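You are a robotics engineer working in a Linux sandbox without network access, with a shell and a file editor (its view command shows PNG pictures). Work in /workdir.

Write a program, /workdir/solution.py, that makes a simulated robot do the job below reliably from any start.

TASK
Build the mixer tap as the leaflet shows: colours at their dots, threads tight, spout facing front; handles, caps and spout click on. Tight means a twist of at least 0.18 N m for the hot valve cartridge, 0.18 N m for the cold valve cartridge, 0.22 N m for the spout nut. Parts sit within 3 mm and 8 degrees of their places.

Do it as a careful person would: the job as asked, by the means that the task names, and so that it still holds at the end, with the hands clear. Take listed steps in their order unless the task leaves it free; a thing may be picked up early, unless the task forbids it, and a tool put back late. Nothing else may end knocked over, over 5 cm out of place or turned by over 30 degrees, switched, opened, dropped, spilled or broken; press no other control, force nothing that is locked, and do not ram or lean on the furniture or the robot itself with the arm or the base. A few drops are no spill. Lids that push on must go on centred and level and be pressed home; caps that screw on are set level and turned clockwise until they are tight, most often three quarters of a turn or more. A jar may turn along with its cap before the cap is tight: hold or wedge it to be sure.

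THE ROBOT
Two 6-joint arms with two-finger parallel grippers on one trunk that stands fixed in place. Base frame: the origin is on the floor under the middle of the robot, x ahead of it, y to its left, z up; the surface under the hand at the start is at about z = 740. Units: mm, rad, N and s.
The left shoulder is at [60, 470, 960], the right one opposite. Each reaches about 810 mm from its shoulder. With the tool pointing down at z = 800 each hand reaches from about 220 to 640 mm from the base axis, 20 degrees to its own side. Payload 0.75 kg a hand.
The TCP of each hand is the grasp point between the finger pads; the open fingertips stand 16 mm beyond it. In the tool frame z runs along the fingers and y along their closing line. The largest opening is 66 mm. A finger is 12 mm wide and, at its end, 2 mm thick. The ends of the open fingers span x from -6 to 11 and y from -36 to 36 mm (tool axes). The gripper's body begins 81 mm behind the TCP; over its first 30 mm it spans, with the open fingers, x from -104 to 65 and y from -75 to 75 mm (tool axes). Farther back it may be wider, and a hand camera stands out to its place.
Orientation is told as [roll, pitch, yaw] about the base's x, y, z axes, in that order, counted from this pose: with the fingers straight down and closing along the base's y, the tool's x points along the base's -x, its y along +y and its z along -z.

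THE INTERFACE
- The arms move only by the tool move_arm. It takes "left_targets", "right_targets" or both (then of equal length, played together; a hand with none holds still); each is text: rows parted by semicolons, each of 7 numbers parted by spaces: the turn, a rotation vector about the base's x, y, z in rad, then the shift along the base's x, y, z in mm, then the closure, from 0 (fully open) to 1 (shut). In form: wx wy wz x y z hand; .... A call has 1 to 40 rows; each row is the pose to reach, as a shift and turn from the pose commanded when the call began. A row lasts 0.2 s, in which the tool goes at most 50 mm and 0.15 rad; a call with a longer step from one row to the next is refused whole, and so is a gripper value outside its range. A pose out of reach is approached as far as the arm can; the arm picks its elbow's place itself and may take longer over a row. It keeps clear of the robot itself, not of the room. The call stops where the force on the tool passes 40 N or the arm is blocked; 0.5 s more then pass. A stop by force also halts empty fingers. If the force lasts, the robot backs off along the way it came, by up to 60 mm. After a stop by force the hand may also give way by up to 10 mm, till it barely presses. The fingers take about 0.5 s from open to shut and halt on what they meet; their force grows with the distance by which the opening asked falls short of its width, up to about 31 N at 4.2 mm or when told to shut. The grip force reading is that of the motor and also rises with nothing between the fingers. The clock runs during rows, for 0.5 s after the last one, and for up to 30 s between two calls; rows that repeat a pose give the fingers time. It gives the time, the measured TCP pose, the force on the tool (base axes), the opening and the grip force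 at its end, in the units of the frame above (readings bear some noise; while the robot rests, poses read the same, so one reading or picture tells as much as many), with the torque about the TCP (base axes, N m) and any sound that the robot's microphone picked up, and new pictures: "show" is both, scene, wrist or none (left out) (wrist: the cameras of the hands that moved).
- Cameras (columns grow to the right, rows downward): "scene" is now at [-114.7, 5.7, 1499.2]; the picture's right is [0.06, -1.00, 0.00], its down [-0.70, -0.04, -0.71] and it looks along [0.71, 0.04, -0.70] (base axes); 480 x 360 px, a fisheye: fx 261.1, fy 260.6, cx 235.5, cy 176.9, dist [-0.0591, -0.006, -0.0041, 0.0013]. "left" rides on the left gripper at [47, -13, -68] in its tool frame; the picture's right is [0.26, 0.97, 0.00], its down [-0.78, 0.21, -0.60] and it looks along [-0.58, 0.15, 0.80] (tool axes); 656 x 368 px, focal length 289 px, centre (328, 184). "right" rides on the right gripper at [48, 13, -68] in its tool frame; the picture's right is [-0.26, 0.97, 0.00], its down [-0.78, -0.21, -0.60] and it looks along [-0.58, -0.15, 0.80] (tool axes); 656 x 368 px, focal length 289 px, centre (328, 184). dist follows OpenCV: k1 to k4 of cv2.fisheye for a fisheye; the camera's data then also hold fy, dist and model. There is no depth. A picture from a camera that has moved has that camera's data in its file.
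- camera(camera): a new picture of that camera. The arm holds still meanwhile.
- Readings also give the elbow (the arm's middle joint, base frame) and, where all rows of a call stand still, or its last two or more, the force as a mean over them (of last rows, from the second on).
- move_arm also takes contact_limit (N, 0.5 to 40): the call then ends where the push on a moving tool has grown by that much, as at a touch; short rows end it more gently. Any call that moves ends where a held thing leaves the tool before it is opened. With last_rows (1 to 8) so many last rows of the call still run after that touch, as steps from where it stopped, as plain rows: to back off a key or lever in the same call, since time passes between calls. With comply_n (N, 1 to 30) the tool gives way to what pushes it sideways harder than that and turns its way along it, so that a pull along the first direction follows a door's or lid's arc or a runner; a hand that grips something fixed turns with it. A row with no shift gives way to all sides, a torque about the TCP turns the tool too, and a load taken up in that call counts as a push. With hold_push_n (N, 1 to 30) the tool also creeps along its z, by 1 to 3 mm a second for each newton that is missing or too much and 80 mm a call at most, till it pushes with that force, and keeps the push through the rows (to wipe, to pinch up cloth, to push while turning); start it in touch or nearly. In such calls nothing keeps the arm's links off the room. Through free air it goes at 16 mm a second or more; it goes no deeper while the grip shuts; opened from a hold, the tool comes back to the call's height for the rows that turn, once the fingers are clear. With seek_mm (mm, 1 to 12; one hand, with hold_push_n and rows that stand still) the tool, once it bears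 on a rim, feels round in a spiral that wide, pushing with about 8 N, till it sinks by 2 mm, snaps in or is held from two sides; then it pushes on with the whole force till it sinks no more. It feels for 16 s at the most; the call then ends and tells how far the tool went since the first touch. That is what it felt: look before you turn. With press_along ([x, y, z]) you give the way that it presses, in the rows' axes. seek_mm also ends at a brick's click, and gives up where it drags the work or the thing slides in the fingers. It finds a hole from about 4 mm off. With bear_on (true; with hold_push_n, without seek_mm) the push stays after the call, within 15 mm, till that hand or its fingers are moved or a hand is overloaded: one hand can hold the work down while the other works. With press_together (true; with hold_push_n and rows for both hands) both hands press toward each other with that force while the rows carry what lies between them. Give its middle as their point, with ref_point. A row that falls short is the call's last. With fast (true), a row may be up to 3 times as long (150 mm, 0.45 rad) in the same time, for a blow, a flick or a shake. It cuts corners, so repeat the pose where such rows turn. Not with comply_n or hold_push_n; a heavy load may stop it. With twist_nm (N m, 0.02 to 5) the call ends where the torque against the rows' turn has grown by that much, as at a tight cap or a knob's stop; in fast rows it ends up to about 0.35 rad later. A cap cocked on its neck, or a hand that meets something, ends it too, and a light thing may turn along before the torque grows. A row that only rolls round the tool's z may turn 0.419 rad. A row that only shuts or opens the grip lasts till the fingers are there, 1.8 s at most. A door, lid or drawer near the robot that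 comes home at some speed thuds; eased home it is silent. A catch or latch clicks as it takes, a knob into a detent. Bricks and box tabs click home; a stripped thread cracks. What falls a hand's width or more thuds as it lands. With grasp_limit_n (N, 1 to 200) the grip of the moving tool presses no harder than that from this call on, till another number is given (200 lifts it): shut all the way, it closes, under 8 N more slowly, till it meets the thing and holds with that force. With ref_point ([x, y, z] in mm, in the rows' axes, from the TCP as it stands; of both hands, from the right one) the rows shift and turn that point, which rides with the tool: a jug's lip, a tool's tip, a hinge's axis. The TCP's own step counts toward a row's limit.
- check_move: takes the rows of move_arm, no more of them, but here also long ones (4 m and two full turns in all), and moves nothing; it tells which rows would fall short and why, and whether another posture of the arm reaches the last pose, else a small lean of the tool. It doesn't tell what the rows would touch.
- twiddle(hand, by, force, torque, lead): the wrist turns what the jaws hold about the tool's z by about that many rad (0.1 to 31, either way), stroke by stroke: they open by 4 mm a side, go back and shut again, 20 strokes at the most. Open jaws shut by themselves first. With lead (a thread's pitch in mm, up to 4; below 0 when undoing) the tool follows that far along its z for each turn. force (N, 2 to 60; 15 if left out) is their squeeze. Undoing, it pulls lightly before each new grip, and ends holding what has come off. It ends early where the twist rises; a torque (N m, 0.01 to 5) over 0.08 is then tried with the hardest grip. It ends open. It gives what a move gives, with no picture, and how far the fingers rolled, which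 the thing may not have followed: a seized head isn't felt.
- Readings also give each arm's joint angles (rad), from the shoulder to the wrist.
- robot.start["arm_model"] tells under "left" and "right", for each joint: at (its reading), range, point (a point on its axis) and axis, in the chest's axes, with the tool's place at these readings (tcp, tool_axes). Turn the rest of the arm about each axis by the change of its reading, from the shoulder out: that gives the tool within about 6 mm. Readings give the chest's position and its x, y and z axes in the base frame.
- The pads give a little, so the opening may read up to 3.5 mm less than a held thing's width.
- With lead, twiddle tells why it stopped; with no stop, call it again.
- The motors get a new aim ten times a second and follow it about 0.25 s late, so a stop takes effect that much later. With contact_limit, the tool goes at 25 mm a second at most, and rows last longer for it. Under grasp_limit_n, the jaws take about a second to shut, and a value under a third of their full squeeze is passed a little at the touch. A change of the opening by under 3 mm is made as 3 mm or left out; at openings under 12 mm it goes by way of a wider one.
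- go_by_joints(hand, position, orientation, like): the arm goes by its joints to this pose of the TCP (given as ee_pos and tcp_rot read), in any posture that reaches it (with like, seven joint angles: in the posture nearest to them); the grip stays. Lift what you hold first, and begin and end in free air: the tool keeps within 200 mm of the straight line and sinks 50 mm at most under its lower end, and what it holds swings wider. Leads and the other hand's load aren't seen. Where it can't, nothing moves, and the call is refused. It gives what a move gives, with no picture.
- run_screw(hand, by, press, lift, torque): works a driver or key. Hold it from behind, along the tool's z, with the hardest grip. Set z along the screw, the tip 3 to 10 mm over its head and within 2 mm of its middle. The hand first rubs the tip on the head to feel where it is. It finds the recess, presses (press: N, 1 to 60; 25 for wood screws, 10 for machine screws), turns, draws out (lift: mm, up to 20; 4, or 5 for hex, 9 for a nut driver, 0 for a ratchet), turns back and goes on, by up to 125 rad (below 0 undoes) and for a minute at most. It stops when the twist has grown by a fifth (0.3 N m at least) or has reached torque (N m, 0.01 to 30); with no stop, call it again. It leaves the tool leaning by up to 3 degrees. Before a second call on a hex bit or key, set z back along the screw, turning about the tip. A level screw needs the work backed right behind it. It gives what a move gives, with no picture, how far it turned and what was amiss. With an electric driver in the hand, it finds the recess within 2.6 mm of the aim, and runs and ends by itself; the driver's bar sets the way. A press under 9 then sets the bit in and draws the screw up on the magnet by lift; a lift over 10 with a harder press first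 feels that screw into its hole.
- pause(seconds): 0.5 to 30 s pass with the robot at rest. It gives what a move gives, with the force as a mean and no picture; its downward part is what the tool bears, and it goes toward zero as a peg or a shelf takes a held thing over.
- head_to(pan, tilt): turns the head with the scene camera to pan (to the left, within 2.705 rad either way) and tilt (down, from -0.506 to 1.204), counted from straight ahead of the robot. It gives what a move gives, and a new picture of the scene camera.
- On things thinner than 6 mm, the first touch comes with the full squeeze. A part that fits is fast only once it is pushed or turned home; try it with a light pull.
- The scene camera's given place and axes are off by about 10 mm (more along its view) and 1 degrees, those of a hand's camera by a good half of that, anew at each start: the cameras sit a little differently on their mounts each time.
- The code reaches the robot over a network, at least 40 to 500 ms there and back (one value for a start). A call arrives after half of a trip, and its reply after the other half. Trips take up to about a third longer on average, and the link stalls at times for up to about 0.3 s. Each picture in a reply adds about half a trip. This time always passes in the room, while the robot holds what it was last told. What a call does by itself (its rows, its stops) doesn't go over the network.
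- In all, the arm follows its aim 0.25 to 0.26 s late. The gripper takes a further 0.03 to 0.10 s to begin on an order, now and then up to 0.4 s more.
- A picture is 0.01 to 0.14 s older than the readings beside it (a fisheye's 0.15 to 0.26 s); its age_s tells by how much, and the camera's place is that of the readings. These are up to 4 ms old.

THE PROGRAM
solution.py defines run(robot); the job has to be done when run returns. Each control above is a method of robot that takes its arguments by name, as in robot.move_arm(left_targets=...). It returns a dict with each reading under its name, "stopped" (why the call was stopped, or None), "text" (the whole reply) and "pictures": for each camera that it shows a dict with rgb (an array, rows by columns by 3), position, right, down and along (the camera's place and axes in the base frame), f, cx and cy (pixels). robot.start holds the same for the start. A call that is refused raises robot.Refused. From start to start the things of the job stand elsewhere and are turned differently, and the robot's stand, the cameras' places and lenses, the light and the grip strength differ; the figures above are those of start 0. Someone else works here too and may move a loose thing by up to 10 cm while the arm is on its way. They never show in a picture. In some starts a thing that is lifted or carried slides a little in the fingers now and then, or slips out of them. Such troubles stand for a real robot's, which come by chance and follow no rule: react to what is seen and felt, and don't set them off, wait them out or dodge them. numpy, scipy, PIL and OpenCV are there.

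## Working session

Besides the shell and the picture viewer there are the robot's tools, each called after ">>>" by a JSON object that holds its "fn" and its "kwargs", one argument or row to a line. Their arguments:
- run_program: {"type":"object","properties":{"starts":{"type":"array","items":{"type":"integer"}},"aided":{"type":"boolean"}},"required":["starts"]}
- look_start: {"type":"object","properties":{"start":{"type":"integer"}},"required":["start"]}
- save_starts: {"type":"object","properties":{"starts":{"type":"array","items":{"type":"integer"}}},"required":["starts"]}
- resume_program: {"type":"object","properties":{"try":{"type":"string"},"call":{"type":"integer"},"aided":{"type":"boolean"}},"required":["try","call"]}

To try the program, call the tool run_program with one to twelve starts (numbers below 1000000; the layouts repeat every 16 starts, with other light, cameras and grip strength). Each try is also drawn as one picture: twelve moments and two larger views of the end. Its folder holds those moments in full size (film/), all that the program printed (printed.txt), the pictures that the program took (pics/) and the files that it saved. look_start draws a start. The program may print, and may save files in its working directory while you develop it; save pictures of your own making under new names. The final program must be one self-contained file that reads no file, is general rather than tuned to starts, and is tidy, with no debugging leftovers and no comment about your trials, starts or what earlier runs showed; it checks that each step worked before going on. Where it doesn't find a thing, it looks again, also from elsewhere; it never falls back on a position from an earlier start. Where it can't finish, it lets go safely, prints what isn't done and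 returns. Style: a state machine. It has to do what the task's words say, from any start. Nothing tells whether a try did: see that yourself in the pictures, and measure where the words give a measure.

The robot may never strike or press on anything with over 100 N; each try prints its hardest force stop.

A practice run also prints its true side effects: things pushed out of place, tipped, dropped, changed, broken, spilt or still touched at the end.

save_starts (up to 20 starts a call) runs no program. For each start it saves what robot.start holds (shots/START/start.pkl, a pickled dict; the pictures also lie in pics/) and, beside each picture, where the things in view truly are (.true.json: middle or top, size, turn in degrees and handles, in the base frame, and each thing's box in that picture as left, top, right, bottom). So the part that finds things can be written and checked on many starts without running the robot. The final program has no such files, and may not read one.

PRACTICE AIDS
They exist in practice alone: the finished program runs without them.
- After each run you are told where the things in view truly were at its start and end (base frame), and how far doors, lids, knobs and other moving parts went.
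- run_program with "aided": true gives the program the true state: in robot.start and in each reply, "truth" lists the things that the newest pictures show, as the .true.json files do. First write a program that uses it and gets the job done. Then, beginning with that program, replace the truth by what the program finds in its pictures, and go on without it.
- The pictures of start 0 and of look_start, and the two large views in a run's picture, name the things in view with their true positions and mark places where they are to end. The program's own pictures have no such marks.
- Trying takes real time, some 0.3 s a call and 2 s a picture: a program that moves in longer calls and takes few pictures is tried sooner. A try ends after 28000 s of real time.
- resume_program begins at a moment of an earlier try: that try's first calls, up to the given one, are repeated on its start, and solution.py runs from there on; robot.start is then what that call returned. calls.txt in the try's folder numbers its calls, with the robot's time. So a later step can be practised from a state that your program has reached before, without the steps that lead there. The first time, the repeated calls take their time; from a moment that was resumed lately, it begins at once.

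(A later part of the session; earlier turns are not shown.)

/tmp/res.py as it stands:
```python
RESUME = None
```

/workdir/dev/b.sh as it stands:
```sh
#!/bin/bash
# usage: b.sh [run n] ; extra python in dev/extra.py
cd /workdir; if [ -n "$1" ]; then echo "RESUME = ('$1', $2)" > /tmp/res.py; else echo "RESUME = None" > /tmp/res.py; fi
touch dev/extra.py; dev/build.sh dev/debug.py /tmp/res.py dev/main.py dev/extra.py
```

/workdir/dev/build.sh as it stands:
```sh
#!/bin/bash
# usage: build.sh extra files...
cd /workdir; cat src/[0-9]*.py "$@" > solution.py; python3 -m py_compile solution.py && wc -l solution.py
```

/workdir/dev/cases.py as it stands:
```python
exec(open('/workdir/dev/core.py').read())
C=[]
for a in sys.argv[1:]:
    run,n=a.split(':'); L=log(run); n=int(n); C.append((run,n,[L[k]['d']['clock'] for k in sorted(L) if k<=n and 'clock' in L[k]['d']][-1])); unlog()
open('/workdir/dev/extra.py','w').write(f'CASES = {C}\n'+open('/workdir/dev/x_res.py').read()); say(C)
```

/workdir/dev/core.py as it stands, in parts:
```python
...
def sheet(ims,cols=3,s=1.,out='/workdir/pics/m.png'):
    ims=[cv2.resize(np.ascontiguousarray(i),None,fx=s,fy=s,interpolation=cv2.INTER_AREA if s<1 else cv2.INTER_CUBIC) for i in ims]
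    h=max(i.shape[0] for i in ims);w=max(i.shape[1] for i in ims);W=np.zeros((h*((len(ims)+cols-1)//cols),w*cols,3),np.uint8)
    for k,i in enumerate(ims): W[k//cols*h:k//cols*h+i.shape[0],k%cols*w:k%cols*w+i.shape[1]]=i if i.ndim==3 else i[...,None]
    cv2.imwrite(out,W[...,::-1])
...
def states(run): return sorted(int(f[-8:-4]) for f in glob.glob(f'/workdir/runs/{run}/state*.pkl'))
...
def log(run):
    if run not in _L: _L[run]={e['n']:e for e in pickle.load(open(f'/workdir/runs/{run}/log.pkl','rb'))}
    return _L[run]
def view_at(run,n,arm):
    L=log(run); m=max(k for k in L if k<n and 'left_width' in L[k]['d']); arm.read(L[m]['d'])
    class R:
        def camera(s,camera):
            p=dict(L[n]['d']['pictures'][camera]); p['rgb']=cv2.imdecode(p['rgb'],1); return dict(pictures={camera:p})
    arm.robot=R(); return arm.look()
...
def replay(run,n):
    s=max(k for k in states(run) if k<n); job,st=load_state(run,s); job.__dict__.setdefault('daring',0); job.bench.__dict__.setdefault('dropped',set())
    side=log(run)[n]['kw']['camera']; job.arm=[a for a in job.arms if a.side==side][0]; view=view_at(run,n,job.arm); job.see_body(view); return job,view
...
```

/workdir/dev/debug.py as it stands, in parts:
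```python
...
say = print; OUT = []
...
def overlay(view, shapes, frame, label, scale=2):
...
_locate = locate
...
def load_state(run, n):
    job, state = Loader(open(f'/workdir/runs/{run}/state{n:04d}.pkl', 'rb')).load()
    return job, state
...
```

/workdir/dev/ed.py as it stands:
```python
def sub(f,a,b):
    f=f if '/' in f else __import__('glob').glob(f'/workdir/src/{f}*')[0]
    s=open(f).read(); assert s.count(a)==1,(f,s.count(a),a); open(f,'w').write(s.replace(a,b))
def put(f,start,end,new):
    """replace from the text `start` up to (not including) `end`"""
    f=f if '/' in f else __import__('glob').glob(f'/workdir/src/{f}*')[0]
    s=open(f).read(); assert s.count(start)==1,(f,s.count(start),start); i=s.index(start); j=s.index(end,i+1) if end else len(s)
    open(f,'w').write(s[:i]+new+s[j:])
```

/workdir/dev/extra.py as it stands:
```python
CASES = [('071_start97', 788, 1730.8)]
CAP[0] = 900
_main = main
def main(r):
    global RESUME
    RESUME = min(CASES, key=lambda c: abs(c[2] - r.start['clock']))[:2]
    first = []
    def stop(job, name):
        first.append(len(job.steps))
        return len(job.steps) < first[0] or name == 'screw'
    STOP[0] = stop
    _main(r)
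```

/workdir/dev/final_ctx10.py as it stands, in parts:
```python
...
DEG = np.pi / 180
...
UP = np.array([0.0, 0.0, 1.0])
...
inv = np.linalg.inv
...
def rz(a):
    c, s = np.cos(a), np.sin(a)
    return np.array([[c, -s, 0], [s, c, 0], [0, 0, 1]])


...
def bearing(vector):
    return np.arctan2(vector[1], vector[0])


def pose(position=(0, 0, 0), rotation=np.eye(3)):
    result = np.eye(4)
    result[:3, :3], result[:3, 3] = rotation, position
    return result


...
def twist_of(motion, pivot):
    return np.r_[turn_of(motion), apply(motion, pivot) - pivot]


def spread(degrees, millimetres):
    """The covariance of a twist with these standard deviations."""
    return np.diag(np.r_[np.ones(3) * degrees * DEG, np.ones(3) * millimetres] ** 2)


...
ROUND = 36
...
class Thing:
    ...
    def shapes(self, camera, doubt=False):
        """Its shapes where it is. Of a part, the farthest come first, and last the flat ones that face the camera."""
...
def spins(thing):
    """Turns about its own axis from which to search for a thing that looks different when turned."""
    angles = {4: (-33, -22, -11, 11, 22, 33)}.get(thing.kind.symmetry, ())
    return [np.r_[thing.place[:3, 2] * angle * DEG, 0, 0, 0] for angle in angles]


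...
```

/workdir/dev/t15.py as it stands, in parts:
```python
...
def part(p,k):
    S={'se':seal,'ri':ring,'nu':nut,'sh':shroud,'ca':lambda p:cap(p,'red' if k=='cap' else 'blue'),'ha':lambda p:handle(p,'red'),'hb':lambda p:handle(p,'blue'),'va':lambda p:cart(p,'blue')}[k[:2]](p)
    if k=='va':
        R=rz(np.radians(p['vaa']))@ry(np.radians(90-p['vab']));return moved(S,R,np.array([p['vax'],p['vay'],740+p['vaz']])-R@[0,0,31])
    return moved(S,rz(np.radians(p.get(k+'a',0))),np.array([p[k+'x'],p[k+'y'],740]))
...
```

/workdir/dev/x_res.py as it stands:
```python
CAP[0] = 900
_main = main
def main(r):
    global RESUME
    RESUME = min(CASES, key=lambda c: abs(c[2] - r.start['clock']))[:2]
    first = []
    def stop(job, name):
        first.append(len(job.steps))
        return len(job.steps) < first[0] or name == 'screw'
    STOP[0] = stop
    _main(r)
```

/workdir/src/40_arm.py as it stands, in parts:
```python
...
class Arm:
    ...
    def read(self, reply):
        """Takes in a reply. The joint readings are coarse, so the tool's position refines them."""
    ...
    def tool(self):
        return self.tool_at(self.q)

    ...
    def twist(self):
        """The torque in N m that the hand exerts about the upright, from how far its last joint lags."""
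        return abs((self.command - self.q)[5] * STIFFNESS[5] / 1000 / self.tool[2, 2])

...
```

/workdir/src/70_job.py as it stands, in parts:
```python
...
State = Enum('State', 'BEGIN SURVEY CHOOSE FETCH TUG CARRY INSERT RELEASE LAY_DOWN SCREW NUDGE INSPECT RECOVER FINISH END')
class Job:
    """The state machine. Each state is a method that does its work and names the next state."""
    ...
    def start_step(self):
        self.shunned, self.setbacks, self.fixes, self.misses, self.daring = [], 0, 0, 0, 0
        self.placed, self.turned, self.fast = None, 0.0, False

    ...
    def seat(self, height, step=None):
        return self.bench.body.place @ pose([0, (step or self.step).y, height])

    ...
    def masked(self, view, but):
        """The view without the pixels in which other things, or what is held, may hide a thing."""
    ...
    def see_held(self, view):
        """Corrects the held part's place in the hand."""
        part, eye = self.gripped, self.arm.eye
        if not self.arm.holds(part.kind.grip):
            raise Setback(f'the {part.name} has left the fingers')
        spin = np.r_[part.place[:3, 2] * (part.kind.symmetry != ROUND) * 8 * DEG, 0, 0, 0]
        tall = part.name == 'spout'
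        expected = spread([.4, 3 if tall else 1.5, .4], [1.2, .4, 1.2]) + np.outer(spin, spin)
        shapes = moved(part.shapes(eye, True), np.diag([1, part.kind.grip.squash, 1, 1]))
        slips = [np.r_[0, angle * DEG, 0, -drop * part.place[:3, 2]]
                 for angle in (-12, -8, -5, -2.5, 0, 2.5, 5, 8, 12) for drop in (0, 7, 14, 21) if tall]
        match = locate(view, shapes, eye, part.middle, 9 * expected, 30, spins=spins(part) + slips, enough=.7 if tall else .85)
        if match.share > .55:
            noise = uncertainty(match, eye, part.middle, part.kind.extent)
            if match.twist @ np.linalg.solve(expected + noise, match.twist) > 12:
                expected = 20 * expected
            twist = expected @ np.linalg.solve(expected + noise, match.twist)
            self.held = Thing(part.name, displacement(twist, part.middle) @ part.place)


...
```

View /workdir/pics/m.png

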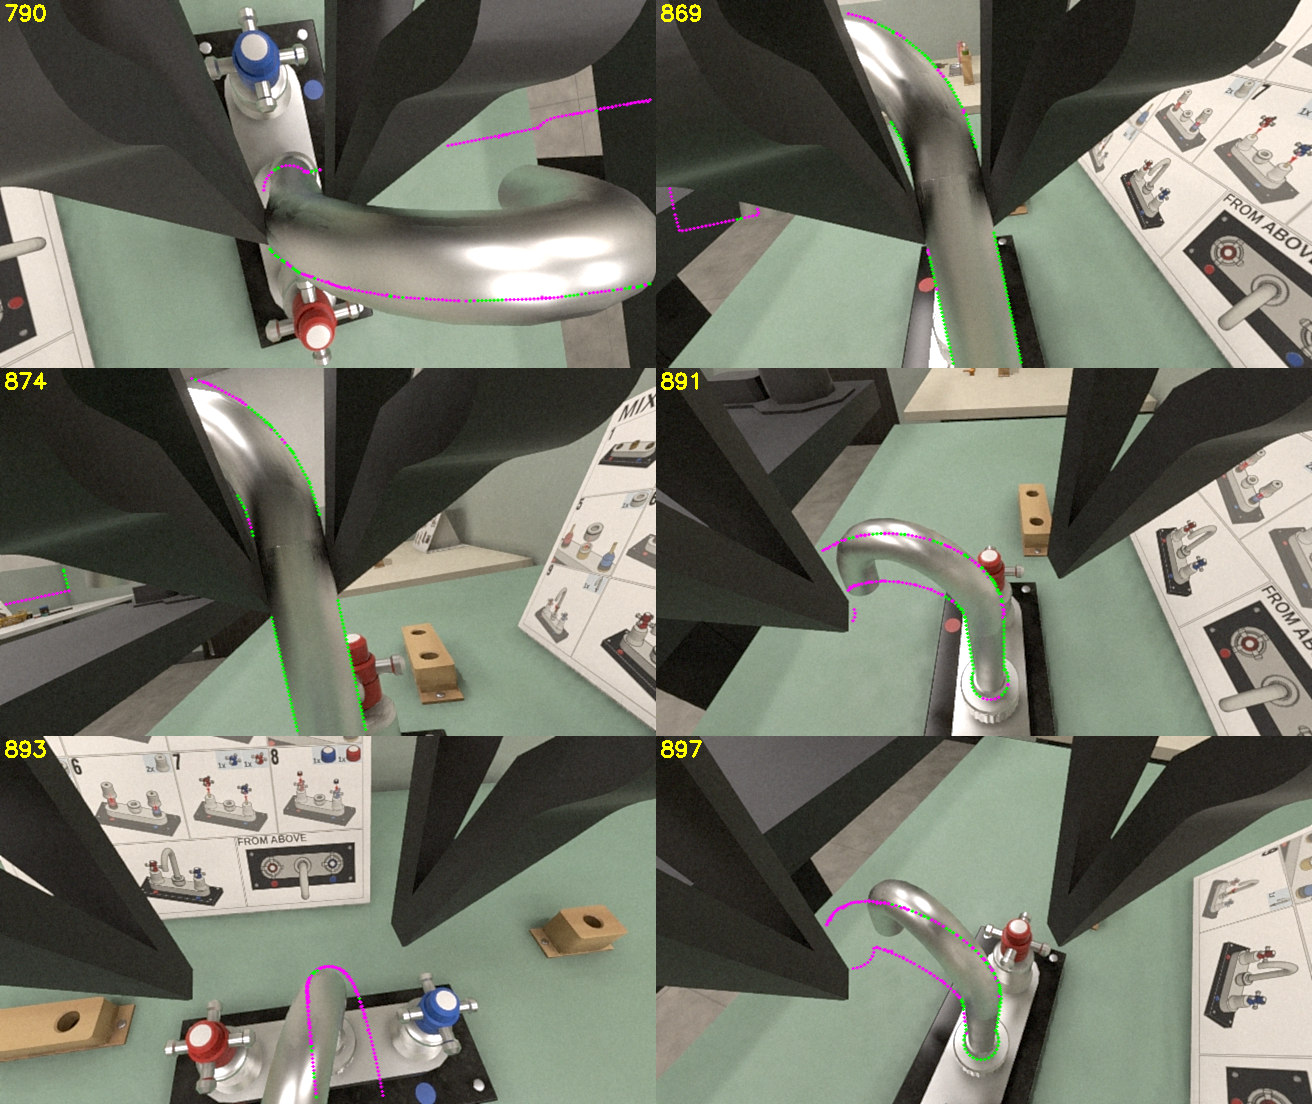

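```bash
cd /workdir && cat dev/ed.py; cp -r src dev/src_ctx11; python3 - <<'E'
exec(open('/workdir/dev/ed.py').read())
sub('50', """    angles = {4: (-33, -22, -11, 11, 22, 33)}.get(thing.kind.symmetry, ())
""", """    angles = (-33, -22, -11, 11, 22, 33) if thing.kind.grip and thing.kind.symmetry != ROUND else ()
""")
E
cat > dev/t110.py <<'E'
exec(open('/workdir/dev/core.py').read())
ims=[]
for run,ns in (('073_start97',(790,797,804,810,820,825,837,846,869,874)),):
  L=log(run)
  for n in ns:
    s=max(k for k in states(run) if k<n); job,st=load_state(run,s)
    side=L[n]['kw']['camera']; job.arm=[a for a in job.arms if a.side==side][0]; view=view_at(run,n,job.arm)
    M=[]
    def locate(*a,**kw): M.append(_locate(*a,**kw)); return M[-1]
    t=time.time(); job.see_held(view); t=time.time()-t
    P=job.arm.tool@job.held.place
    say(n,[(t['centre'],t['tilt'],t['yaw']) for t in L[n]['d'].get('truth',[]) if 'spout' in t['name'] and 'neck' in t['name']],
        round(M[0].share,2),round(M[0].count),(M[0].twist[:3]/DEG).round(1),M[0].twist[3:].round(1),'tilt',round(np.arccos(P[2,2])/DEG,1),'yaw',round(bearing(P[:3,0])/DEG-90,1),round(t,1))
    ims.append(overlay(view,job.held.shapes(job.arm.eye,True),job.arm.eye,f'{n}',1))
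sheet(ims,3,.7)
E
python3 dev/t110.py
```

```text
def sub(f,a,b):
    f=f if '/' in f else __import__('glob').glob(f'/workdir/src/{f}*')[0]
    s=open(f).read(); assert s.count(a)==1,(f,s.count(a),a); open(f,'w').write(s.replace(a,b))
def put(f,start,end,new):
    """replace from the text `start` up to (not including) `end`"""
    f=f if '/' in f else __import__('glob').glob(f'/workdir/src/{f}*')[0]
    s=open(f).read(); assert s.count(start)==1,(f,s.count(start),start); i=s.index(start); j=s.index(end,i+1) if end else len(s)
    open(f,'w').write(s[:i]+new+s[j:])
790 [([448.0, -148.0, 897.0], 8, -98.0)] 0.52 93 [-3.1 -8.8  3.3] [-7.9 -1.  12.2] tilt 0.3 yaw -89.3 2.4
797 [([451.0, -146.0, 899.0], 9, -98.0)] 0.5 80 [ 1.9 -5.9 -3.8] [ 0.9 -1.7  0. ] tilt 0.2 yaw -89.0 2.5
804 [([449.0, -147.0, 901.0], 11, -98.0)] 0.58 85 [ 0.  -9.1  4.7] [-0.2 -0.4  1.5] tilt 9.8 yaw -92.8 2.5
810 [([451.0, -145.0, 885.0], 1, -95.0)] 0.57 64 [-3.7  8.5  4.8] [ 1.6 -2.2 -1.2] tilt 17.8 yaw -91.9 2.6
820 [([454.0, -139.0, 894.0], 5, -104.0)] 0.5 80 [-12.8   1.5  11.8] [-3.1  1.1 10.3] tilt 0.1 yaw -89.3 2.5
825 [([454.0, -137.0, 881.0], 4, -104.0)] 0.55 84 [-5.6  2.2  6.2] [ 3.6 -1.7  0.3] tilt 6.3 yaw -91.5 2.5
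837 [([542.0, -446.0, 864.0], 3, -106.0)] 0.54 75 [-6.  -1.1  7.6] [ 0.9 -1.1 -2.8] tilt 2.9 yaw -89.2 2.5
846 [([542.0, -441.0, 884.0], 3, -114.0)] 0.68 76 [-17.8   1.4  21.9] [ 1.3  0.6 -2.1] tilt 7.8 yaw -111.2 2.5
869 [([467.0, -194.0, 907.0], 25, -116.0)] 0.79 60 [13.4 11.6 13. ] [ 1.6 -0.1 -0.5] tilt 27.6 yaw -104.9 1.3
874 [([453.0, -143.0, 898.0], 1, -104.0)] 0.93 71 [15.7 10.2 15.3] [ 2.  -0.  -0.1] tilt 0.8 yaw -103.0 1.3
```

```bash
cd /workdir && nproc && python3 - <<'E'
exec(open('/workdir/dev/ed.py').read())
put('70', "        slips = [np.r_[0, angle", "        if match.share > .55:", """        axis = part.place[:3, 2]
        slips = [np.r_[([0, tip, 0] + twist * axis) * DEG, -drop * axis]
                 for tip in (-12, -8, -4, 0, 4, 8, 12) for twist in (-14, -7, 0, 7, 14) for drop in (0, 7, 14, 21) if tall]
        match = locate(view, shapes, eye, part.middle, 9 * expected, 30, spins=spins(part) + slips, enough=.7 if tall else .85)
""")
E
python3 dev/t110.py
```

```text
2
790 [([448.0, -148.0, 897.0], 8, -98.0)] 0.84 152 [-3.1 -7.9  7.8] [-10.6  -0.8  14.3] tilt 8.3 yaw -97.4 6.0
797 [([451.0, -146.0, 899.0], 9, -98.0)] 0.83 150 [-3.  -8.8  8. ] [-10.9  -0.8  14.3] tilt 9.1 yaw -97.2 5.4
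804 [([449.0, -147.0, 901.0], 11, -98.0)] 0.84 155 [ -3.3 -10.4   8.2] [-11.   -0.9  13.9] tilt 10.9 yaw -97.6 5.6
810 [([451.0, -145.0, 885.0], 1, -95.0)] 0.85 158 [ -3.2 -10.4   8.3] [-11.   -0.8  13.9] tilt 1.1 yaw -94.3 5.5
820 [([454.0, -139.0, 894.0], 5, -104.0)] 0.5 80 [-12.8   1.5  11.8] [-3.1  1.1 10.3] tilt 0.1 yaw -89.3 8.2
825 [([454.0, -137.0, 881.0], 4, -104.0)] 0.55 84 [-5.6  2.2  6.2] [ 3.6 -1.7  0.3] tilt 6.3 yaw -91.5 8.3
837 [([542.0, -446.0, 864.0], 3, -106.0)] 0.52 75 [-7.6 -1.1 10.2] [-1.6  0.  -0.3] tilt 2.9 yaw -89.2 8.9
846 [([542.0, -441.0, 884.0], 3, -114.0)] 0.7 86 [-15.5  -2.5  18. ] [-1.5  0.5  1.7] tilt 11.6 yaw -106.5 8.4
869 [([467.0, -194.0, 907.0], 25, -116.0)] 0.79 60 [13.4 11.6 13. ] [ 1.6 -0.1 -0.5] tilt 27.6 yaw -104.9 4.4
874 [([453.0, -143.0, 898.0], 1, -104.0)] 0.93 71 [15.7 10.2 15.3] [ 2.  -0.  -0.1] tilt 0.8 yaw -103.0 4.4
```

```bash
cd /workdir && python3 - <<'E'
exec(open('/workdir/dev/ed.py').read())
put('70', "        axis = part.place[:3, 2]\n        slips", "        if match.share > .55:", """        axis, starts = part.place[:3, 2], [twist_of(self.held.place @ inv(part.place), part.middle), *spins(part)]
        starts += [np.r_[([0, tip, 0] + turn * axis) * DEG, -drop * axis]
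                   for tip in range(-12, 13, 4) for turn in range(-14, 15, 7) for drop in range(0, 22, 7) if tall]
        match = locate(view, shapes, eye, part.middle, 9 * expected, 30, spins=starts, enough=.7 if tall else .85)
""")
E
sed -i 's/t=time.time(); job.see_held(view); t=time.time()-t/job.held=H if 790<n<860 or n==874 else job.held; t=time.time(); job.see_held(view); t=time.time()-t; H=job.held/' dev/t110.py; python3 dev/t110.py; ls runs | cut -c1-3 | sort | uniq -c | tail -22 | tr '\n' ' '
```

```text
790 [([448.0, -148.0, 897.0], 8, -98.0)] 0.84 152 [-3.1 -7.9  7.8] [-10.6  -0.8  14.3] tilt 8.3 yaw -97.4 6.0
797 [([451.0, -146.0, 899.0], 9, -98.0)] 0.83 150 [-3.  -8.8  8. ] [-10.9  -0.8  14.3] tilt 9.1 yaw -97.2 5.2
804 [([449.0, -147.0, 901.0], 11, -98.0)] 0.84 155 [ -3.3 -10.4   8.2] [-11.   -0.9  13.9] tilt 10.9 yaw -97.6 5.1
810 [([451.0, -145.0, 885.0], 1, -95.0)] 0.85 158 [ -3.2 -10.4   8.3] [-11.   -0.8  13.9] tilt 1.1 yaw -94.3 5.2
820 [([454.0, -139.0, 894.0], 5, -104.0)] 0.5 80 [-12.8   1.5  11.8] [-3.1  1.1 10.3] tilt 18.9 yaw -92.0 8.4
825 [([454.0, -137.0, 881.0], 4, -104.0)] 0.55 84 [-5.6  2.2  6.2] [ 3.6 -1.7  0.3] tilt 6.3 yaw -91.5 8.1
837 [([542.0, -446.0, 864.0], 3, -106.0)] 0.55 76 [-5.9 -1.1  7.3] [ 1.1 -1.2 -3. ] tilt 7.5 yaw -91.4 8.5
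846 [([542.0, -441.0, 884.0], 3, -114.0)] 0.7 86 [-15.5  -2.5  18. ] [-1.5  0.5  1.7] tilt 11.6 yaw -106.5 8.4
869 [([467.0, -194.0, 907.0], 25, -116.0)] 0.79 60 [13.4 11.6 13. ] [ 1.6 -0.1 -0.5] tilt 27.6 yaw -104.9 4.4
874 [([453.0, -143.0, 898.0], 1, -104.0)] 0.93 71 [15.7 10.2 15.3] [ 2.  -0.  -0.1] tilt 0.8 yaw -103.0 4.4
      1 052      12 053      12 054       1 055       1 056       1 057       1 058      12 059       1 060      12 061       8 062       1 063       1 064       1 065       1 066       1 067       1 068       1 069       1 070      12 071       1 072       1 073 
```

```bash
cd /workdir && (timeout 550 python3 dev/t102.py 0 069 070 071 > /tmp/a0.txt 2>&1 & timeout 550 python3 dev/t102.py 1 069 070 071 > /tmp/a1.txt 2>&1; wait); cat /tmp/a0.txt /tmp/a1.txt | cut -c1-220
```

```text
071_start102 886 old 0.79 r[ 0.2 -3.9  0.2] t[-0.3 -0.  -1.3] new 0.84 [ 0.9 -3.8  0.7] [-0.8 -0.3 -0.4] used [ 0.3 -3.7  0.3] [-0.7 -0.3 -0.6] 4.7
071_start106 770 old 0.79 r[ 0.7 -2.2  0.6] t[-0.  -0.7 -0.1] new 0.75 [ 1.2 -4.7  1.8] [-2.7 -0.1 -0.5] used [ 1.1 -4.7  1.6] [-2.6 -0.1 -0.6] 4.9
071_start91 830 old 0.65 r[ 0.1 -3.8  2. ] t[-1.3  0.2 -0.2] new 0.78 [ 0.4 -3.9  0.7] [-0.5 -0.2 -0.8] used [ 0.1 -3.8  0.3] [-0.5 -0.2 -0.8] 4.9
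071_start97 790 old 0.51 r[ 3.2 -3.  -3. ] t[-2.5 -1.   4. ] new 0.79 [ 0.9 -4.4  1.2] [-8.  -0.3 12.3] used [ 0.9 -4.4  1.1] [-7.7 -0.3 11.9] 5.2
071_start97 797 old 0.44 r[ 3.5 -5.2 -3.8] t[ 1.1 -2.1  1.5] new 0.84 [-2.8 -8.8  8.3] [-11.   -1.   14.9] used [-3.  -8.8  8.2] [-10.7  -1.   14.4] 5.4
071_start97 804 old 0.45 r[ 3.4 -7.4 -3.5] t[ 0.1 -1.7  2. ] new 0.8 [ -3.3 -10.8   8.2] [-11.   -0.9  14.2] used [ -3.4 -10.8   8.1] [-10.7  -0.9  13.7] 5.3
071_start97 811 old 0.45 r[ 2.4 -7.6 -1.1] t[-0.4 -1.5  1.5] new 0.77 [ -3.5 -12.3   8.5] [-11.3  -0.9  14. ] used [ -3.7 -12.3   8.3] [-10.9  -0.8  13.5] 5.0
```

```bash
cd /workdir && sed -i 's/CAP\[0\] = 900/CAP[0] = 3000/' dev/x_res.py && python3 dev/cases.py 071_start97:788 073_start97:889; dev/b.sh
```

```text
[('071_start97', 788, 1730.8), ('073_start97', 889, 1931.2)]
2030 solution.py
```

>>> {"fn": "resume_program", "kwargs": {
  "try": "071_start97",
  "call": 788,
  "aided": true
}}

```text
start 97: the program ran to its end; ended at 1827 s after 38 calls; force stops 0; side effects: none; picture: runs/074_start97/film.png
truly, at the start (base frame, mm): valve seal middle [601.0, -165.0, 743.0], turned 35.0 degrees; chrome shroud middle [371.0, -180.0, 759.0], turned 60.0 degrees; valve seal middle [345.0, -57.0, 743.0], turned -18.0 degrees; chrome shroud middle [626.0, -240.0, 759.0], turned -161.0 degrees; nylon gland ring middle [337.0, -379.0, 743.0], turned 126.0 degrees; spout nut middle [496.0, -343.0, 750.0], turned -104.0 degrees; swan neck spout middle [539.0, -460.0, 835.0], turned -90.0 degrees; hot valve cartridge middle [324.0, 174.0, 753.0], turned 149.0 degrees; cold valve cartridge middle [263.0, 84.0, 753.0], turned -32.0 degrees; hot cross handle middle [435.0, 252.0, 755.0],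 turned 9.0 degrees; cold cross handle middle [602.0, -363.0, 755.0], turned 38.0 degrees; cold index cap middle [669.0, -352.0, 746.0], turned 79.0 degrees; leaflet middle [774.0, -25.0, 873.0], turned -92.0 degrees
truly, at the end (base frame, mm): chrome shroud middle [490.0, -74.0, 801.0], turned -19.0 degrees; chrome shroud middle [491.0, -226.0, 801.0], turned -122.0 degrees; spout nut middle [490.0, -150.0, 798.0], turned -110.0 degrees; swan neck spout middle [451.0, -151.0, 865.0], turned -88.0 degrees; hot cross handle middle [490.0, -74.0, 841.0], turned -90.0 degrees; cold cross handle middle [490.0, -226.0, 841.0], turned 0.0 degrees
left [] clock 1826
real 76 cpu 22 calls 826
```

>>> {"fn": "resume_program", "kwargs": {
  "try": "073_start97",
  "call": 889,
  "aided": true
}}

```text
start 97: the program ran to its end; ended at 1948 s after 5 calls; force stops 0; side effects: none; picture: runs/075_start97/film.png
truly, at the start (base frame, mm): valve seal middle [601.0, -165.0, 743.0], turned 35.0 degrees; chrome shroud middle [371.0, -180.0, 759.0], turned 60.0 degrees; valve seal middle [345.0, -57.0, 743.0], turned -18.0 degrees; chrome shroud middle [626.0, -240.0, 759.0], turned -161.0 degrees; nylon gland ring middle [337.0, -379.0, 743.0], turned 126.0 degrees; spout nut middle [496.0, -343.0, 750.0], turned -104.0 degrees; swan neck spout middle [539.0, -460.0, 835.0], turned -90.0 degrees; hot valve cartridge middle [324.0, 174.0, 753.0], turned 149.0 degrees; cold valve cartridge middle [263.0, 84.0, 753.0], turned -32.0 degrees; hot cross handle middle [435.0, 252.0, 755.0], turned 9.0 degrees; cold cross handle middle [602.0, -363.0, 755.0], turned 38.0 degrees; cold index cap middle [669.0, -352.0, 746.0], turned 79.0 degrees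; leaflet middle [774.0, -25.0, 873.0], turned -92.0 degrees
truly, at the end (base frame, mm): chrome shroud middle [490.0, -74.0, 801.0], turned -19.0 degrees; chrome shroud middle [491.0, -226.0, 801.0], turned -122.0 degrees; spout nut middle [490.0, -150.0, 798.0], turned -110.0 degrees; swan neck spout middle [451.0, -152.0, 865.0], turned -87.0 degrees; hot cross handle middle [490.0, -74.0, 841.0], turned -90.0 degrees; cold cross handle middle [490.0, -226.0, 841.0], turned 0.0 degrees
left [] clock 1948
real 9 cpu 1 calls 894
```

```bash
cd /workdir && cat runs/074_start97/out.txt | cut -c1-160; echo; cat runs/075_start97/out.txt | cut -c1-200; tail -12 runs/075_start97/calls.txt | cut -c1-150; tail -3 runs/073_start97/calls.txt | cut -c1-150
```

```text
[788] t=0 CARRY spout
  [790] fit see_held 0.77 132 r[ 1.  -4.4  1.2] t[-8.  -0.3 12.4]
  [790] fit see_body 1.00 140 r[-0.1 -0.  -0.1] t[ 0.1 -0.3  0.3]
[790] t=1735 INSERT spout
  [794] come  foot [-1.   0.1 74.1] tilt 0.5
  [795] fit see_held 0.76 130 r[ 1.1 -4.1  1.4] t[-7.8 -0.7 12.6]
  [795] fit see_body 1.00 122 r[-0. -0. -0.] t[-0.  -0.2  0.2]
  [795] sink  foot [-1.6  0.9 73.9] tilt 0.4
  [796] settle  foot [ 0.6  0.8 70.6] tilt 0.6
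  [800] sink  foot [ 0.9  1.8 65.9] tilt 0.3
INSERT: the spout does not go in
[800] t=1761 RECOVER spout
[801] t=1763 CARRY spout
  [803] fit see_held 0.70 126 r[-0.4 -7.8  0.9] t[-9.4  0.9  9.8]
  [803] fit see_body 1.00 131 r[ 0.  -0.1  0. ] t[0.3 0.2 0.1]
[803] t=1765 INSERT spout
  [807] come  foot [ 0.7 -0.6 76.2] tilt 0.4
  [808] fit see_held 0.87 146 r[ 2.  -6.5  2.8] t[-9.9 -0.7 12.2]
  [808] fit see_body 1.00 94 r[-0.  0. -0.] t[-0.1 -0.   0.1]
  [808] sink  foot [-5.3  2.8 74.4] tilt 2.6
  [810] settle  foot [-0.  -0.  70.8] tilt 1.1
  [817] sink  foot [ 0.  -0.2 42.9] tilt 1.8
  [818] ~~ heard: snap
  [818] press True foot [-0.2 -3.8 39.2] tilt 2.0
[818] t=1799 RELEASE spout
[821] t=1806 INSPECT spout
  [823] fit see_body 1.00 149 r[0.1 0.1 0.1] t[-0.3  0.3  0.8]
  [823] fit measure 0.87 113 r[0.4 0.3 2. ] t[-0.1  1.2 -3.7]
  [825] fit see_body 1.00 162 r[-0.  -0.1  0. ] t[ 0.2  0.  -0.2]
  [825] fit measure 0.85 72 r[ 0.2 -0.1  1.7] t[ 0.5  0.3 -3.3]
    measured spout (array([0.3, 0.1, 1.9]), array([ 0.1,  0.5, -2.7]))
    truth [('spout nut', [490.0, -150.0, 798.0], 0, -110.0), ('swan neck spout', [451.0, -151.0, 865.0], 0, -88.0)]

[889] t=0 INSPECT spout
  [891] fit see_body 0.99 157 r[-0.1  0.1  0. ] t[-0.7 -0.5  0.5]
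  [891] fit measure 0.88 112 r[0.3 0.3 3.6] t[-0.2  1.5 -4.1]
  [893] fit see_body 0.99 154 r[ 0.  -0.1  0. ] t[ 0.1  0.2 -0.3]
  [893] fit measure 0.82 70 r[-0.1 -0.6  3.4] t[ 0.4  0.1 -2.8]
    measured spout (array([ 0.2, -0.1,  3.5]), array([ 0.1,  0.3, -2.4]))
    truth [('spout nut', [490.0, -150.0, 798.0], 0, -110.0), ('swan neck spout', [451.0, -152.0, 865.0], 0, -87.0)]
883 1919.3 s move_arm
884 1920.7 s move_arm
885 1922.0 s move_arm
886 1924.7 s move_arm
887 1927.0 s move_arm
888 1928.6 s move_arm
889 1931.0 s move_arm
890 1934.0 s move_arm
891 1934.4 s camera
892 1939.9 s move_arm
893 1940.3 s camera
894 1948.0 s move_arm
898 1955.3 s move_arm
899 1955.8 s camera
900 1963.0 s move_arm
```

```bash
cd /workdir && grep -ah "measured spout" runs/0[5-7]*/out.txt | sed 's/array//g; s/  */ /g' | tail -60 | cut -c16-80 | paste - - ; echo; grep -ah "measured .* None" runs/0[5-7]*/out.txt | sort | uniq -c
cat > dev/t111.py <<'E'
exec(open('/workdir/dev/core.py').read())
run='073_start97'; L=log(run)
for n in (891,893,895,897,899):
    job,view=replay(run,n); part=job.placed; camera=job.arm.camera
    spin = np.r_[UP * 10 * DEG, 0, 0, 0]; expected = spread([2, 2, .01], 2) + np.outer(spin, spin)
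    m=_locate(job.masked(view,part),part.shapes(camera,True),camera,part.middle,expected,12,spins=spins(part))
    say(n,round(m.share,2),round(m.count),(m.twist[:3]/DEG).round(1),m.twist[3:].round(1))
E
python3 dev/t111.py
```

```text
 (([ 0.8, -0.2, 1.1]), ([ 0.2, 0.9, -2. ]))	 (([ 0.6, -0.9, 1.3]), ([ 0.4, 0.5, -1.4]))
 (([ 0.9, -0.8, 0.4]), ([ 0.5, 0.8, -1.3]))	 (([ 0.8, -0.7, 0.5]), ([ 0.8, 1.4, -1.7]))
 (([ 0.3, -0.6, 1.9]), ([ 0.5, 0.2, -1.8]))	 (([-0.1, -0.1, 1.9]), ([ 0.6, 1.4, -2.9]))
 (([ 0.1, -0.3, 1.8]), ([ 0.5, 2. , -2.7]))	 (([ 1.2, -0.2, 1.4]), ([ 0.5, 0.8, -0.8]))
 (([-0.6, 0.6, 1.5]), ([ 0.1, -0.4, -3.3]))	 (([ 0.2, -0.3, 1.6]), ([ 0.3, 0.3, -2.2]))
 (([-0.9, 0.4, 2.1]), ([ 0.4, 0.2, -3.4]))	 (([ 0.7, -0.4, 0.6]), ([ 0.4, 0.1, -2. ]))
 (([ 0.4, -1. , 1.6]), ([-0.2, 0.6, -1.6]))	 (([-0.2, 0.1, 1.1]), ([ 0.5, 0.1, -2.2]))
 (([ 0.3, -0.1, 1.6]), ([-0.3, 0.4, -1.9]))	 (([-0.8, -0.3, 1.6]), ([ 0.8, 0.3, -2.7]))
 (([ 0.7, -0.6, 1.3]), ([ 0.6, 2.4, -3.2]))	 (([ 1. , -1. , -0.3]), ([ 1.4, 1.6, -1.8]))
 (([ 0.2, -0.3, 1.1]), ([ 0.9, 1.3, -2.2]))	 (([ 1.4, -0.8, 1.7]), ([-0.1, 0.2, -0.7]))
 (([0.3, 0.1, 1.2]), ([ 0.1, 0.1, -2.1]))	 (([ 0.9, -0.7, 1.1]), ([ 0.5, 0.7, -1.6]))
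 (([-0.4, 0.2, 1.4]), ([ 0.5, 1.2, -3.5]))	 (([ 0.5, -0.5, 1.7]), ([ 0.8, 1.2, -2. ]))
 (([ 0.4, -0.6, 0.5]), ([ 1.2, 1.2, -1.7]))	 (([ 0.9, -0.6, 1.5]), ([ 0.6, 1.1, -2. ]))
 (([ 0.7, -0.1, 0.2]), ([ 0.1, 0.3, -2. ]))	 (([0.4, 0.1, 1.4]), ([ 0.6, 0.4, -2.3]))
 (([ 0.8, -0.3, 1.8]), ([ 0.5, 1.7, -2.9]))	 (([ 0. , -0.6, 1.5]), ([ 0.1, -0.1, -0.9]))
 (([ 0.7, -0.7, 1.3]), ([ 0.5, 0.5, -1.7]))	 (([ 0.4, -0.9, 1.7]), ([ 0.2, 0.5, -2. ]))
 (([ 0.1, -0.1, 1.8]), ([ 0.1, 0. , -2.4]))	 (([-0.7, -0.4, -1.7]), ([ 0.2, -1.2, -2.3]))
 (([0.2, 0.7, 0.8]), ([-0.4, 0.7, -3. ]))	 (([-0. , 0.2, -1. ]), ([ 0.4, 0. , -2.9]))
 (([ 0.6, -0.6, 0.2]), ([ 0.5, 0. , -1.1]))	 (([-0. , 0. , -0.8]), ([ 0.5, -0. , -2.8]))
 (([-0.2, -0.1, -2.2]), ([ 0.3, 0.1, -3. ]))	 (([-0. , -0.1, 1.6]), ([ 0.3, 1.5, -3.3]))
 (([ 0.7, -0.4, 2.1]), ([ 0.6, 1.8, -2.6]))	 (([ 0.3, -0.4, 1.9]), ([ 0.6, 1. , -2.5]))
 (([ 0.6, -0.2, 1.1]), ([ 0.2, 0.4, -2. ]))	 (([ 1.6, -0.9, 0.2]), ([-0.5, 0.8, -1.1]))
 (([ 0.4, -0.3, 2. ]), ([ 0.8, 1.1, -2.4]))	 (([ 1. , -0.5, 0.6]), ([ 1. , 1.9, -2.7]))
 (([ 0.6, -0.1, 1.9]), ([ 0.5, 1. , -2.4]))	 (([ 0.2, -0.7, 0.8]), ([ 0.8, 0. , -2. ]))
 (([0.3, 0.5, 1.5]), ([ 0.4, -0. , -1.8]))	 (([ 0.5, -0.1, 1.6]), ([ 0.7, 1.5, -3.2]))
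 (([-0.3, 0.2, 1.5]), ([ 0.6, 1.2, -3.3]))	 (([0.1, 0.8, 2.1]), ([ 0.6, 1.1, -1.8]))
 (([-0.3, 0.1, 1.4]), ([ 0.1, 0.2, -2.8]))	 (([ 0.6, -2. , 2.5]), ([ 0.6, 0.5, -0.7]))
 (([-0.2, -1.8, 2. ]), ([ 0.6, -0.2, 0.8]))	 (([-0.5, -0.1, 0.6]), ([-0.2, 0.3, -2.3]))
 None	 (([0.3, 0.1, 1.9]), ([ 0.1, 0.5, -2.7]))
 (([ 0.2, -0.1, 3.5]), ([ 0.1, 0.3, -2.4]))	

      1     measured spout None
891 0.91 134 [  0.5  -0.1 -19.6] [-0.1  2.1 -4.7]
893 0.78 65 [  1.9   0.3 -19.9] [-1.3  1.5 -0.4]
895 0.57 76 [ -0.5  -0.3 -17.5] [-0.9  0.5  3.8]
897 0.93 119 [ -0.3  -0.5 -19.8] [-0.2  1.1 -4.1]
899 0.83 90 [ -0.7  -0.7 -20. ] [ 0.5 -0.9 -3.1]
```

```bash
cd /workdir && cat > dev/extra.py <<'E'
CAP[0] = 3000
YAW = [20 * DEG]
_seat = Job.seat
Job.seat = lambda self, height, step=None: _seat(self, height, step) @ pose([0, 0, 0], rz(YAW[0]))
def main(r):
    job, state = load_state('073_start97', 889); job.robot = r; r.n = 889
    for a in job.arms: a.robot = r
    part, step = job.placed, job.step
    for yaw in 20, 0:
        YAW[0] = yaw * DEG; job.steps = [step]; job.start_step(); job.placed, job.fast = part, True; part.fitted = False
        part.place = job.seat(step.home); job.run(State.INSPECT); say('left', job.steps)
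E
dev/b.sh
```

```text
2029 solution.py
```

>>> {"fn": "resume_program", "kwargs": {
  "try": "073_start97",
  "call": 889,
  "aided": true
}}

```text
start 97: the program ran to its end; ended at 2134 s after 82 calls; force stops 0; side effects: none; picture: runs/076_start97/film.png
truly, at the start (base frame, mm): valve seal middle [601.0, -165.0, 743.0], turned 35.0 degrees; chrome shroud middle [371.0, -180.0, 759.0], turned 60.0 degrees; valve seal middle [345.0, -57.0, 743.0], turned -18.0 degrees; chrome shroud middle [626.0, -240.0, 759.0], turned -161.0 degrees; nylon gland ring middle [337.0, -379.0, 743.0], turned 126.0 degrees; spout nut middle [496.0, -343.0, 750.0], turned -104.0 degrees; swan neck spout middle [539.0, -460.0, 835.0], turned -90.0 degrees; hot valve cartridge middle [324.0, 174.0, 753.0], turned 149.0 degrees; cold valve cartridge middle [263.0, 84.0, 753.0], turned -32.0 degrees; hot cross handle middle [435.0, 252.0, 755.0], turned 9.0 degrees; cold cross handle middle [602.0, -363.0, 755.0], turned 38.0 degrees; cold index cap middle [669.0, -352.0, 746.0], turned 79.0 degrees; leaflet middle [774.0, -25.0, 873.0], turned -92.0 degrees
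truly, at the end (base frame, mm): chrome shroud middle [490.0, -74.0, 801.0], turned -19.0 degrees; chrome shroud middle [491.0, -226.0, 801.0], turned -122.0 degrees; spout nut middle [490.0, -150.0, 798.0], turned -110.0 degrees; swan neck spout middle [451.0, -151.0, 865.0], turned -89.0 degrees; hot cross handle middle [490.0, -74.0, 841.0], turned -90.0 degrees; cold cross handle middle [490.0, -226.0, 841.0], turned 0.0 degrees
left []
left []
real 155 cpu 29 calls 971
```

```bash
cd /workdir && cat runs/076_start97/out.txt | grep -av "see_body" | cut -c1-160; echo "CAP[0] = 3300" > dev/extra.py; dev/b.sh
```

```text
[889] t=0 INSPECT spout
  [891] fit measure 0.80 112 r[ -0.1  -0.5 -16.5] t[-0.2  1.4 -3.7]
  [893] fit measure 0.61 54 r[-4.3 -1.3 -7.3] t[-0.2 -1.8 -1.3]
    measured spout (array([ -2. ,  -1.1, -12.4]), array([ 0.1, -1.5, -0.7]))
    truth [('spout nut', [490.0, -150.0, 798.0], 0, -110.0), ('swan neck spout', [451.0, -152.0, 865.0], 0, -87.0)]
[893] t=1939 CHOOSE spout
    plan right 3.1 at [ 479. -146.  877.] pick h-82 l-38 put h-69 l-40 to [ 478. -144.  784.] cpu 0.4
[893] t=1939 FETCH spout
  [895] fit see_part 0.88 135 r[ 1.7  0.3 -4.4] t[-0.2  2.1 -3.2]
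  [898] come miss [ 0.6 -0.4 -0.9] a0.5
  [899] close w 19.2
  [900] ~~ heard: pop
  [900] bear F-3 foot [ 1.1  4.7 46.5] tilt 1.3
  [901] bear F-3 foot [ 2.2  5.5 56.6] tilt 1.4
  [902] bear F-3 foot [ 2.8  6.1 67.3] tilt 1.5
  [903] bear F-3 foot [ 2.5  6.1 79. ] tilt 1.5
[904] t=1964 CARRY spout
  [906] fit see_held 0.78 118 r[ 0.7 -2.4 -0.4] t[ 0.5 -0.4  1. ]
[906] t=1966 INSERT spout
  [911] come  foot [ 1.3 -1.  72.7] tilt 0.5
  [912] fit see_held 0.79 120 r[ 1.  -2.9  0.2] t[-0.1 -0.6  1. ]
  [912] sink  foot [ 0.7 -2.3 72.4] tilt 1.0
  [914] settle  foot [ 0.2 -0.7 71.4] tilt 0.8
  [922] sink  foot [-0.3  0.5 43.9] tilt 1.4
  [923] ~~ heard: snap
  [923] press True foot [-1.9 -4.7 39.4] tilt 3.2
[923] t=2004 RELEASE spout
[926] t=2010 INSPECT spout
  [928] fit measure 0.80 112 r[ 0.6 -0.4  1.3] t[-0.4  2.2 -3.4]
  [930] fit measure 0.92 72 r[0.4 0.1 0.6] t[ 0.1  0.5 -3.4]
    measured spout (array([ 0.6, -0.3,  0.9]), array([-0.2,  0.8, -2.1]))
    truth [('spout nut', [490.0, -150.0, 798.0], 0, -110.0), ('swan neck spout', [454.0, -164.0, 865.0], 0, -69.0)]
[930] t=2022 FINISH 
[931] t=2030 INSPECT spout
  [933] fit measure 0.80 119 r[ 0.3  0.3 20.7] t[-0.1  1.7 -4.7]
  [935] fit measure 0.82 76 r[ 0.2 -2.2 20.8] t[ 0.6  0.1 -1.7]
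    measured spout (array([ 0.3, -0.9, 20.7]), array([ 0.4,  0.2, -2.2]))
    truth [('spout nut', [490.0, -150.0, 798.0], 0, -110.0), ('swan neck spout', [454.0, -164.0, 865.0], 0, -69.0)]
[935] t=2043 CHOOSE spout
    plan right 3.2 at [ 479. -144.  876.] pick h-69 l-40 put h-89 l-40 to [ 478. -144.  784.] cpu 0.4
[935] t=2043 FETCH spout
  [937] fit see_part 0.83 130 r[-0.6  0.2  0. ] t[-1.   0.8 -1.3]
  [939] come miss [ 0.1  0.4 -0. ] a0.3
  [940] close w 19.0
  [941] bear F-3 foot [-2.8  1.2 40.1] tilt 1.0
  [943] ~~ heard: pop
  [943] bear F-6 foot [-2.7 13.5 57.1] tilt 3.1
  [944] bear F-6 foot [-1.2 17.5 79.1] tilt 3.7
[945] t=2068 CARRY spout
  [947] fit see_held 0.83 138 r[ 0.7 -8.2  0.7] t[-1.  -0.1  0. ]
[947] t=2070 INSERT spout
  [950] come  foot [-0.9 -1.2 74.7] tilt 0.4
  [951] fit see_held 0.83 136 r[ 1.  -8.1  0.9] t[-1.2 -0.1  0.3]
  [951] sink  foot [-1.  -1.1 74.3] tilt 0.4
  [954] settle  foot [ 0.1  0.2 72.4] tilt 0.2
  [961] sink  foot [ 0.  -0.  43.9] tilt 1.1
  [963] ~~ heard: snap
  [963] press True foot [ 1.4 -4.9 38.4] tilt 2.8
[963] t=2106 RELEASE spout
[966] t=2112 INSPECT spout
  [968] fit measure 0.91 112 r[0.3 0.  1.8] t[-0.3  1.5 -3.8]
  [970] fit measure 0.87 72 r[ 0.1 -0.1  1.4] t[ 0.2  0.3 -3.1]
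    measured spout (array([ 0.3, -0. ,  1.6]), array([-0.1,  0.5, -2.5]))
    truth [('spout nut', [490.0, -150.0, 798.0], 0, -110.0), ('swan neck spout', [451.0, -151.0, 865.0], 0, -89.0)]
[970] t=2126 FINISH 
2019 solution.py
```

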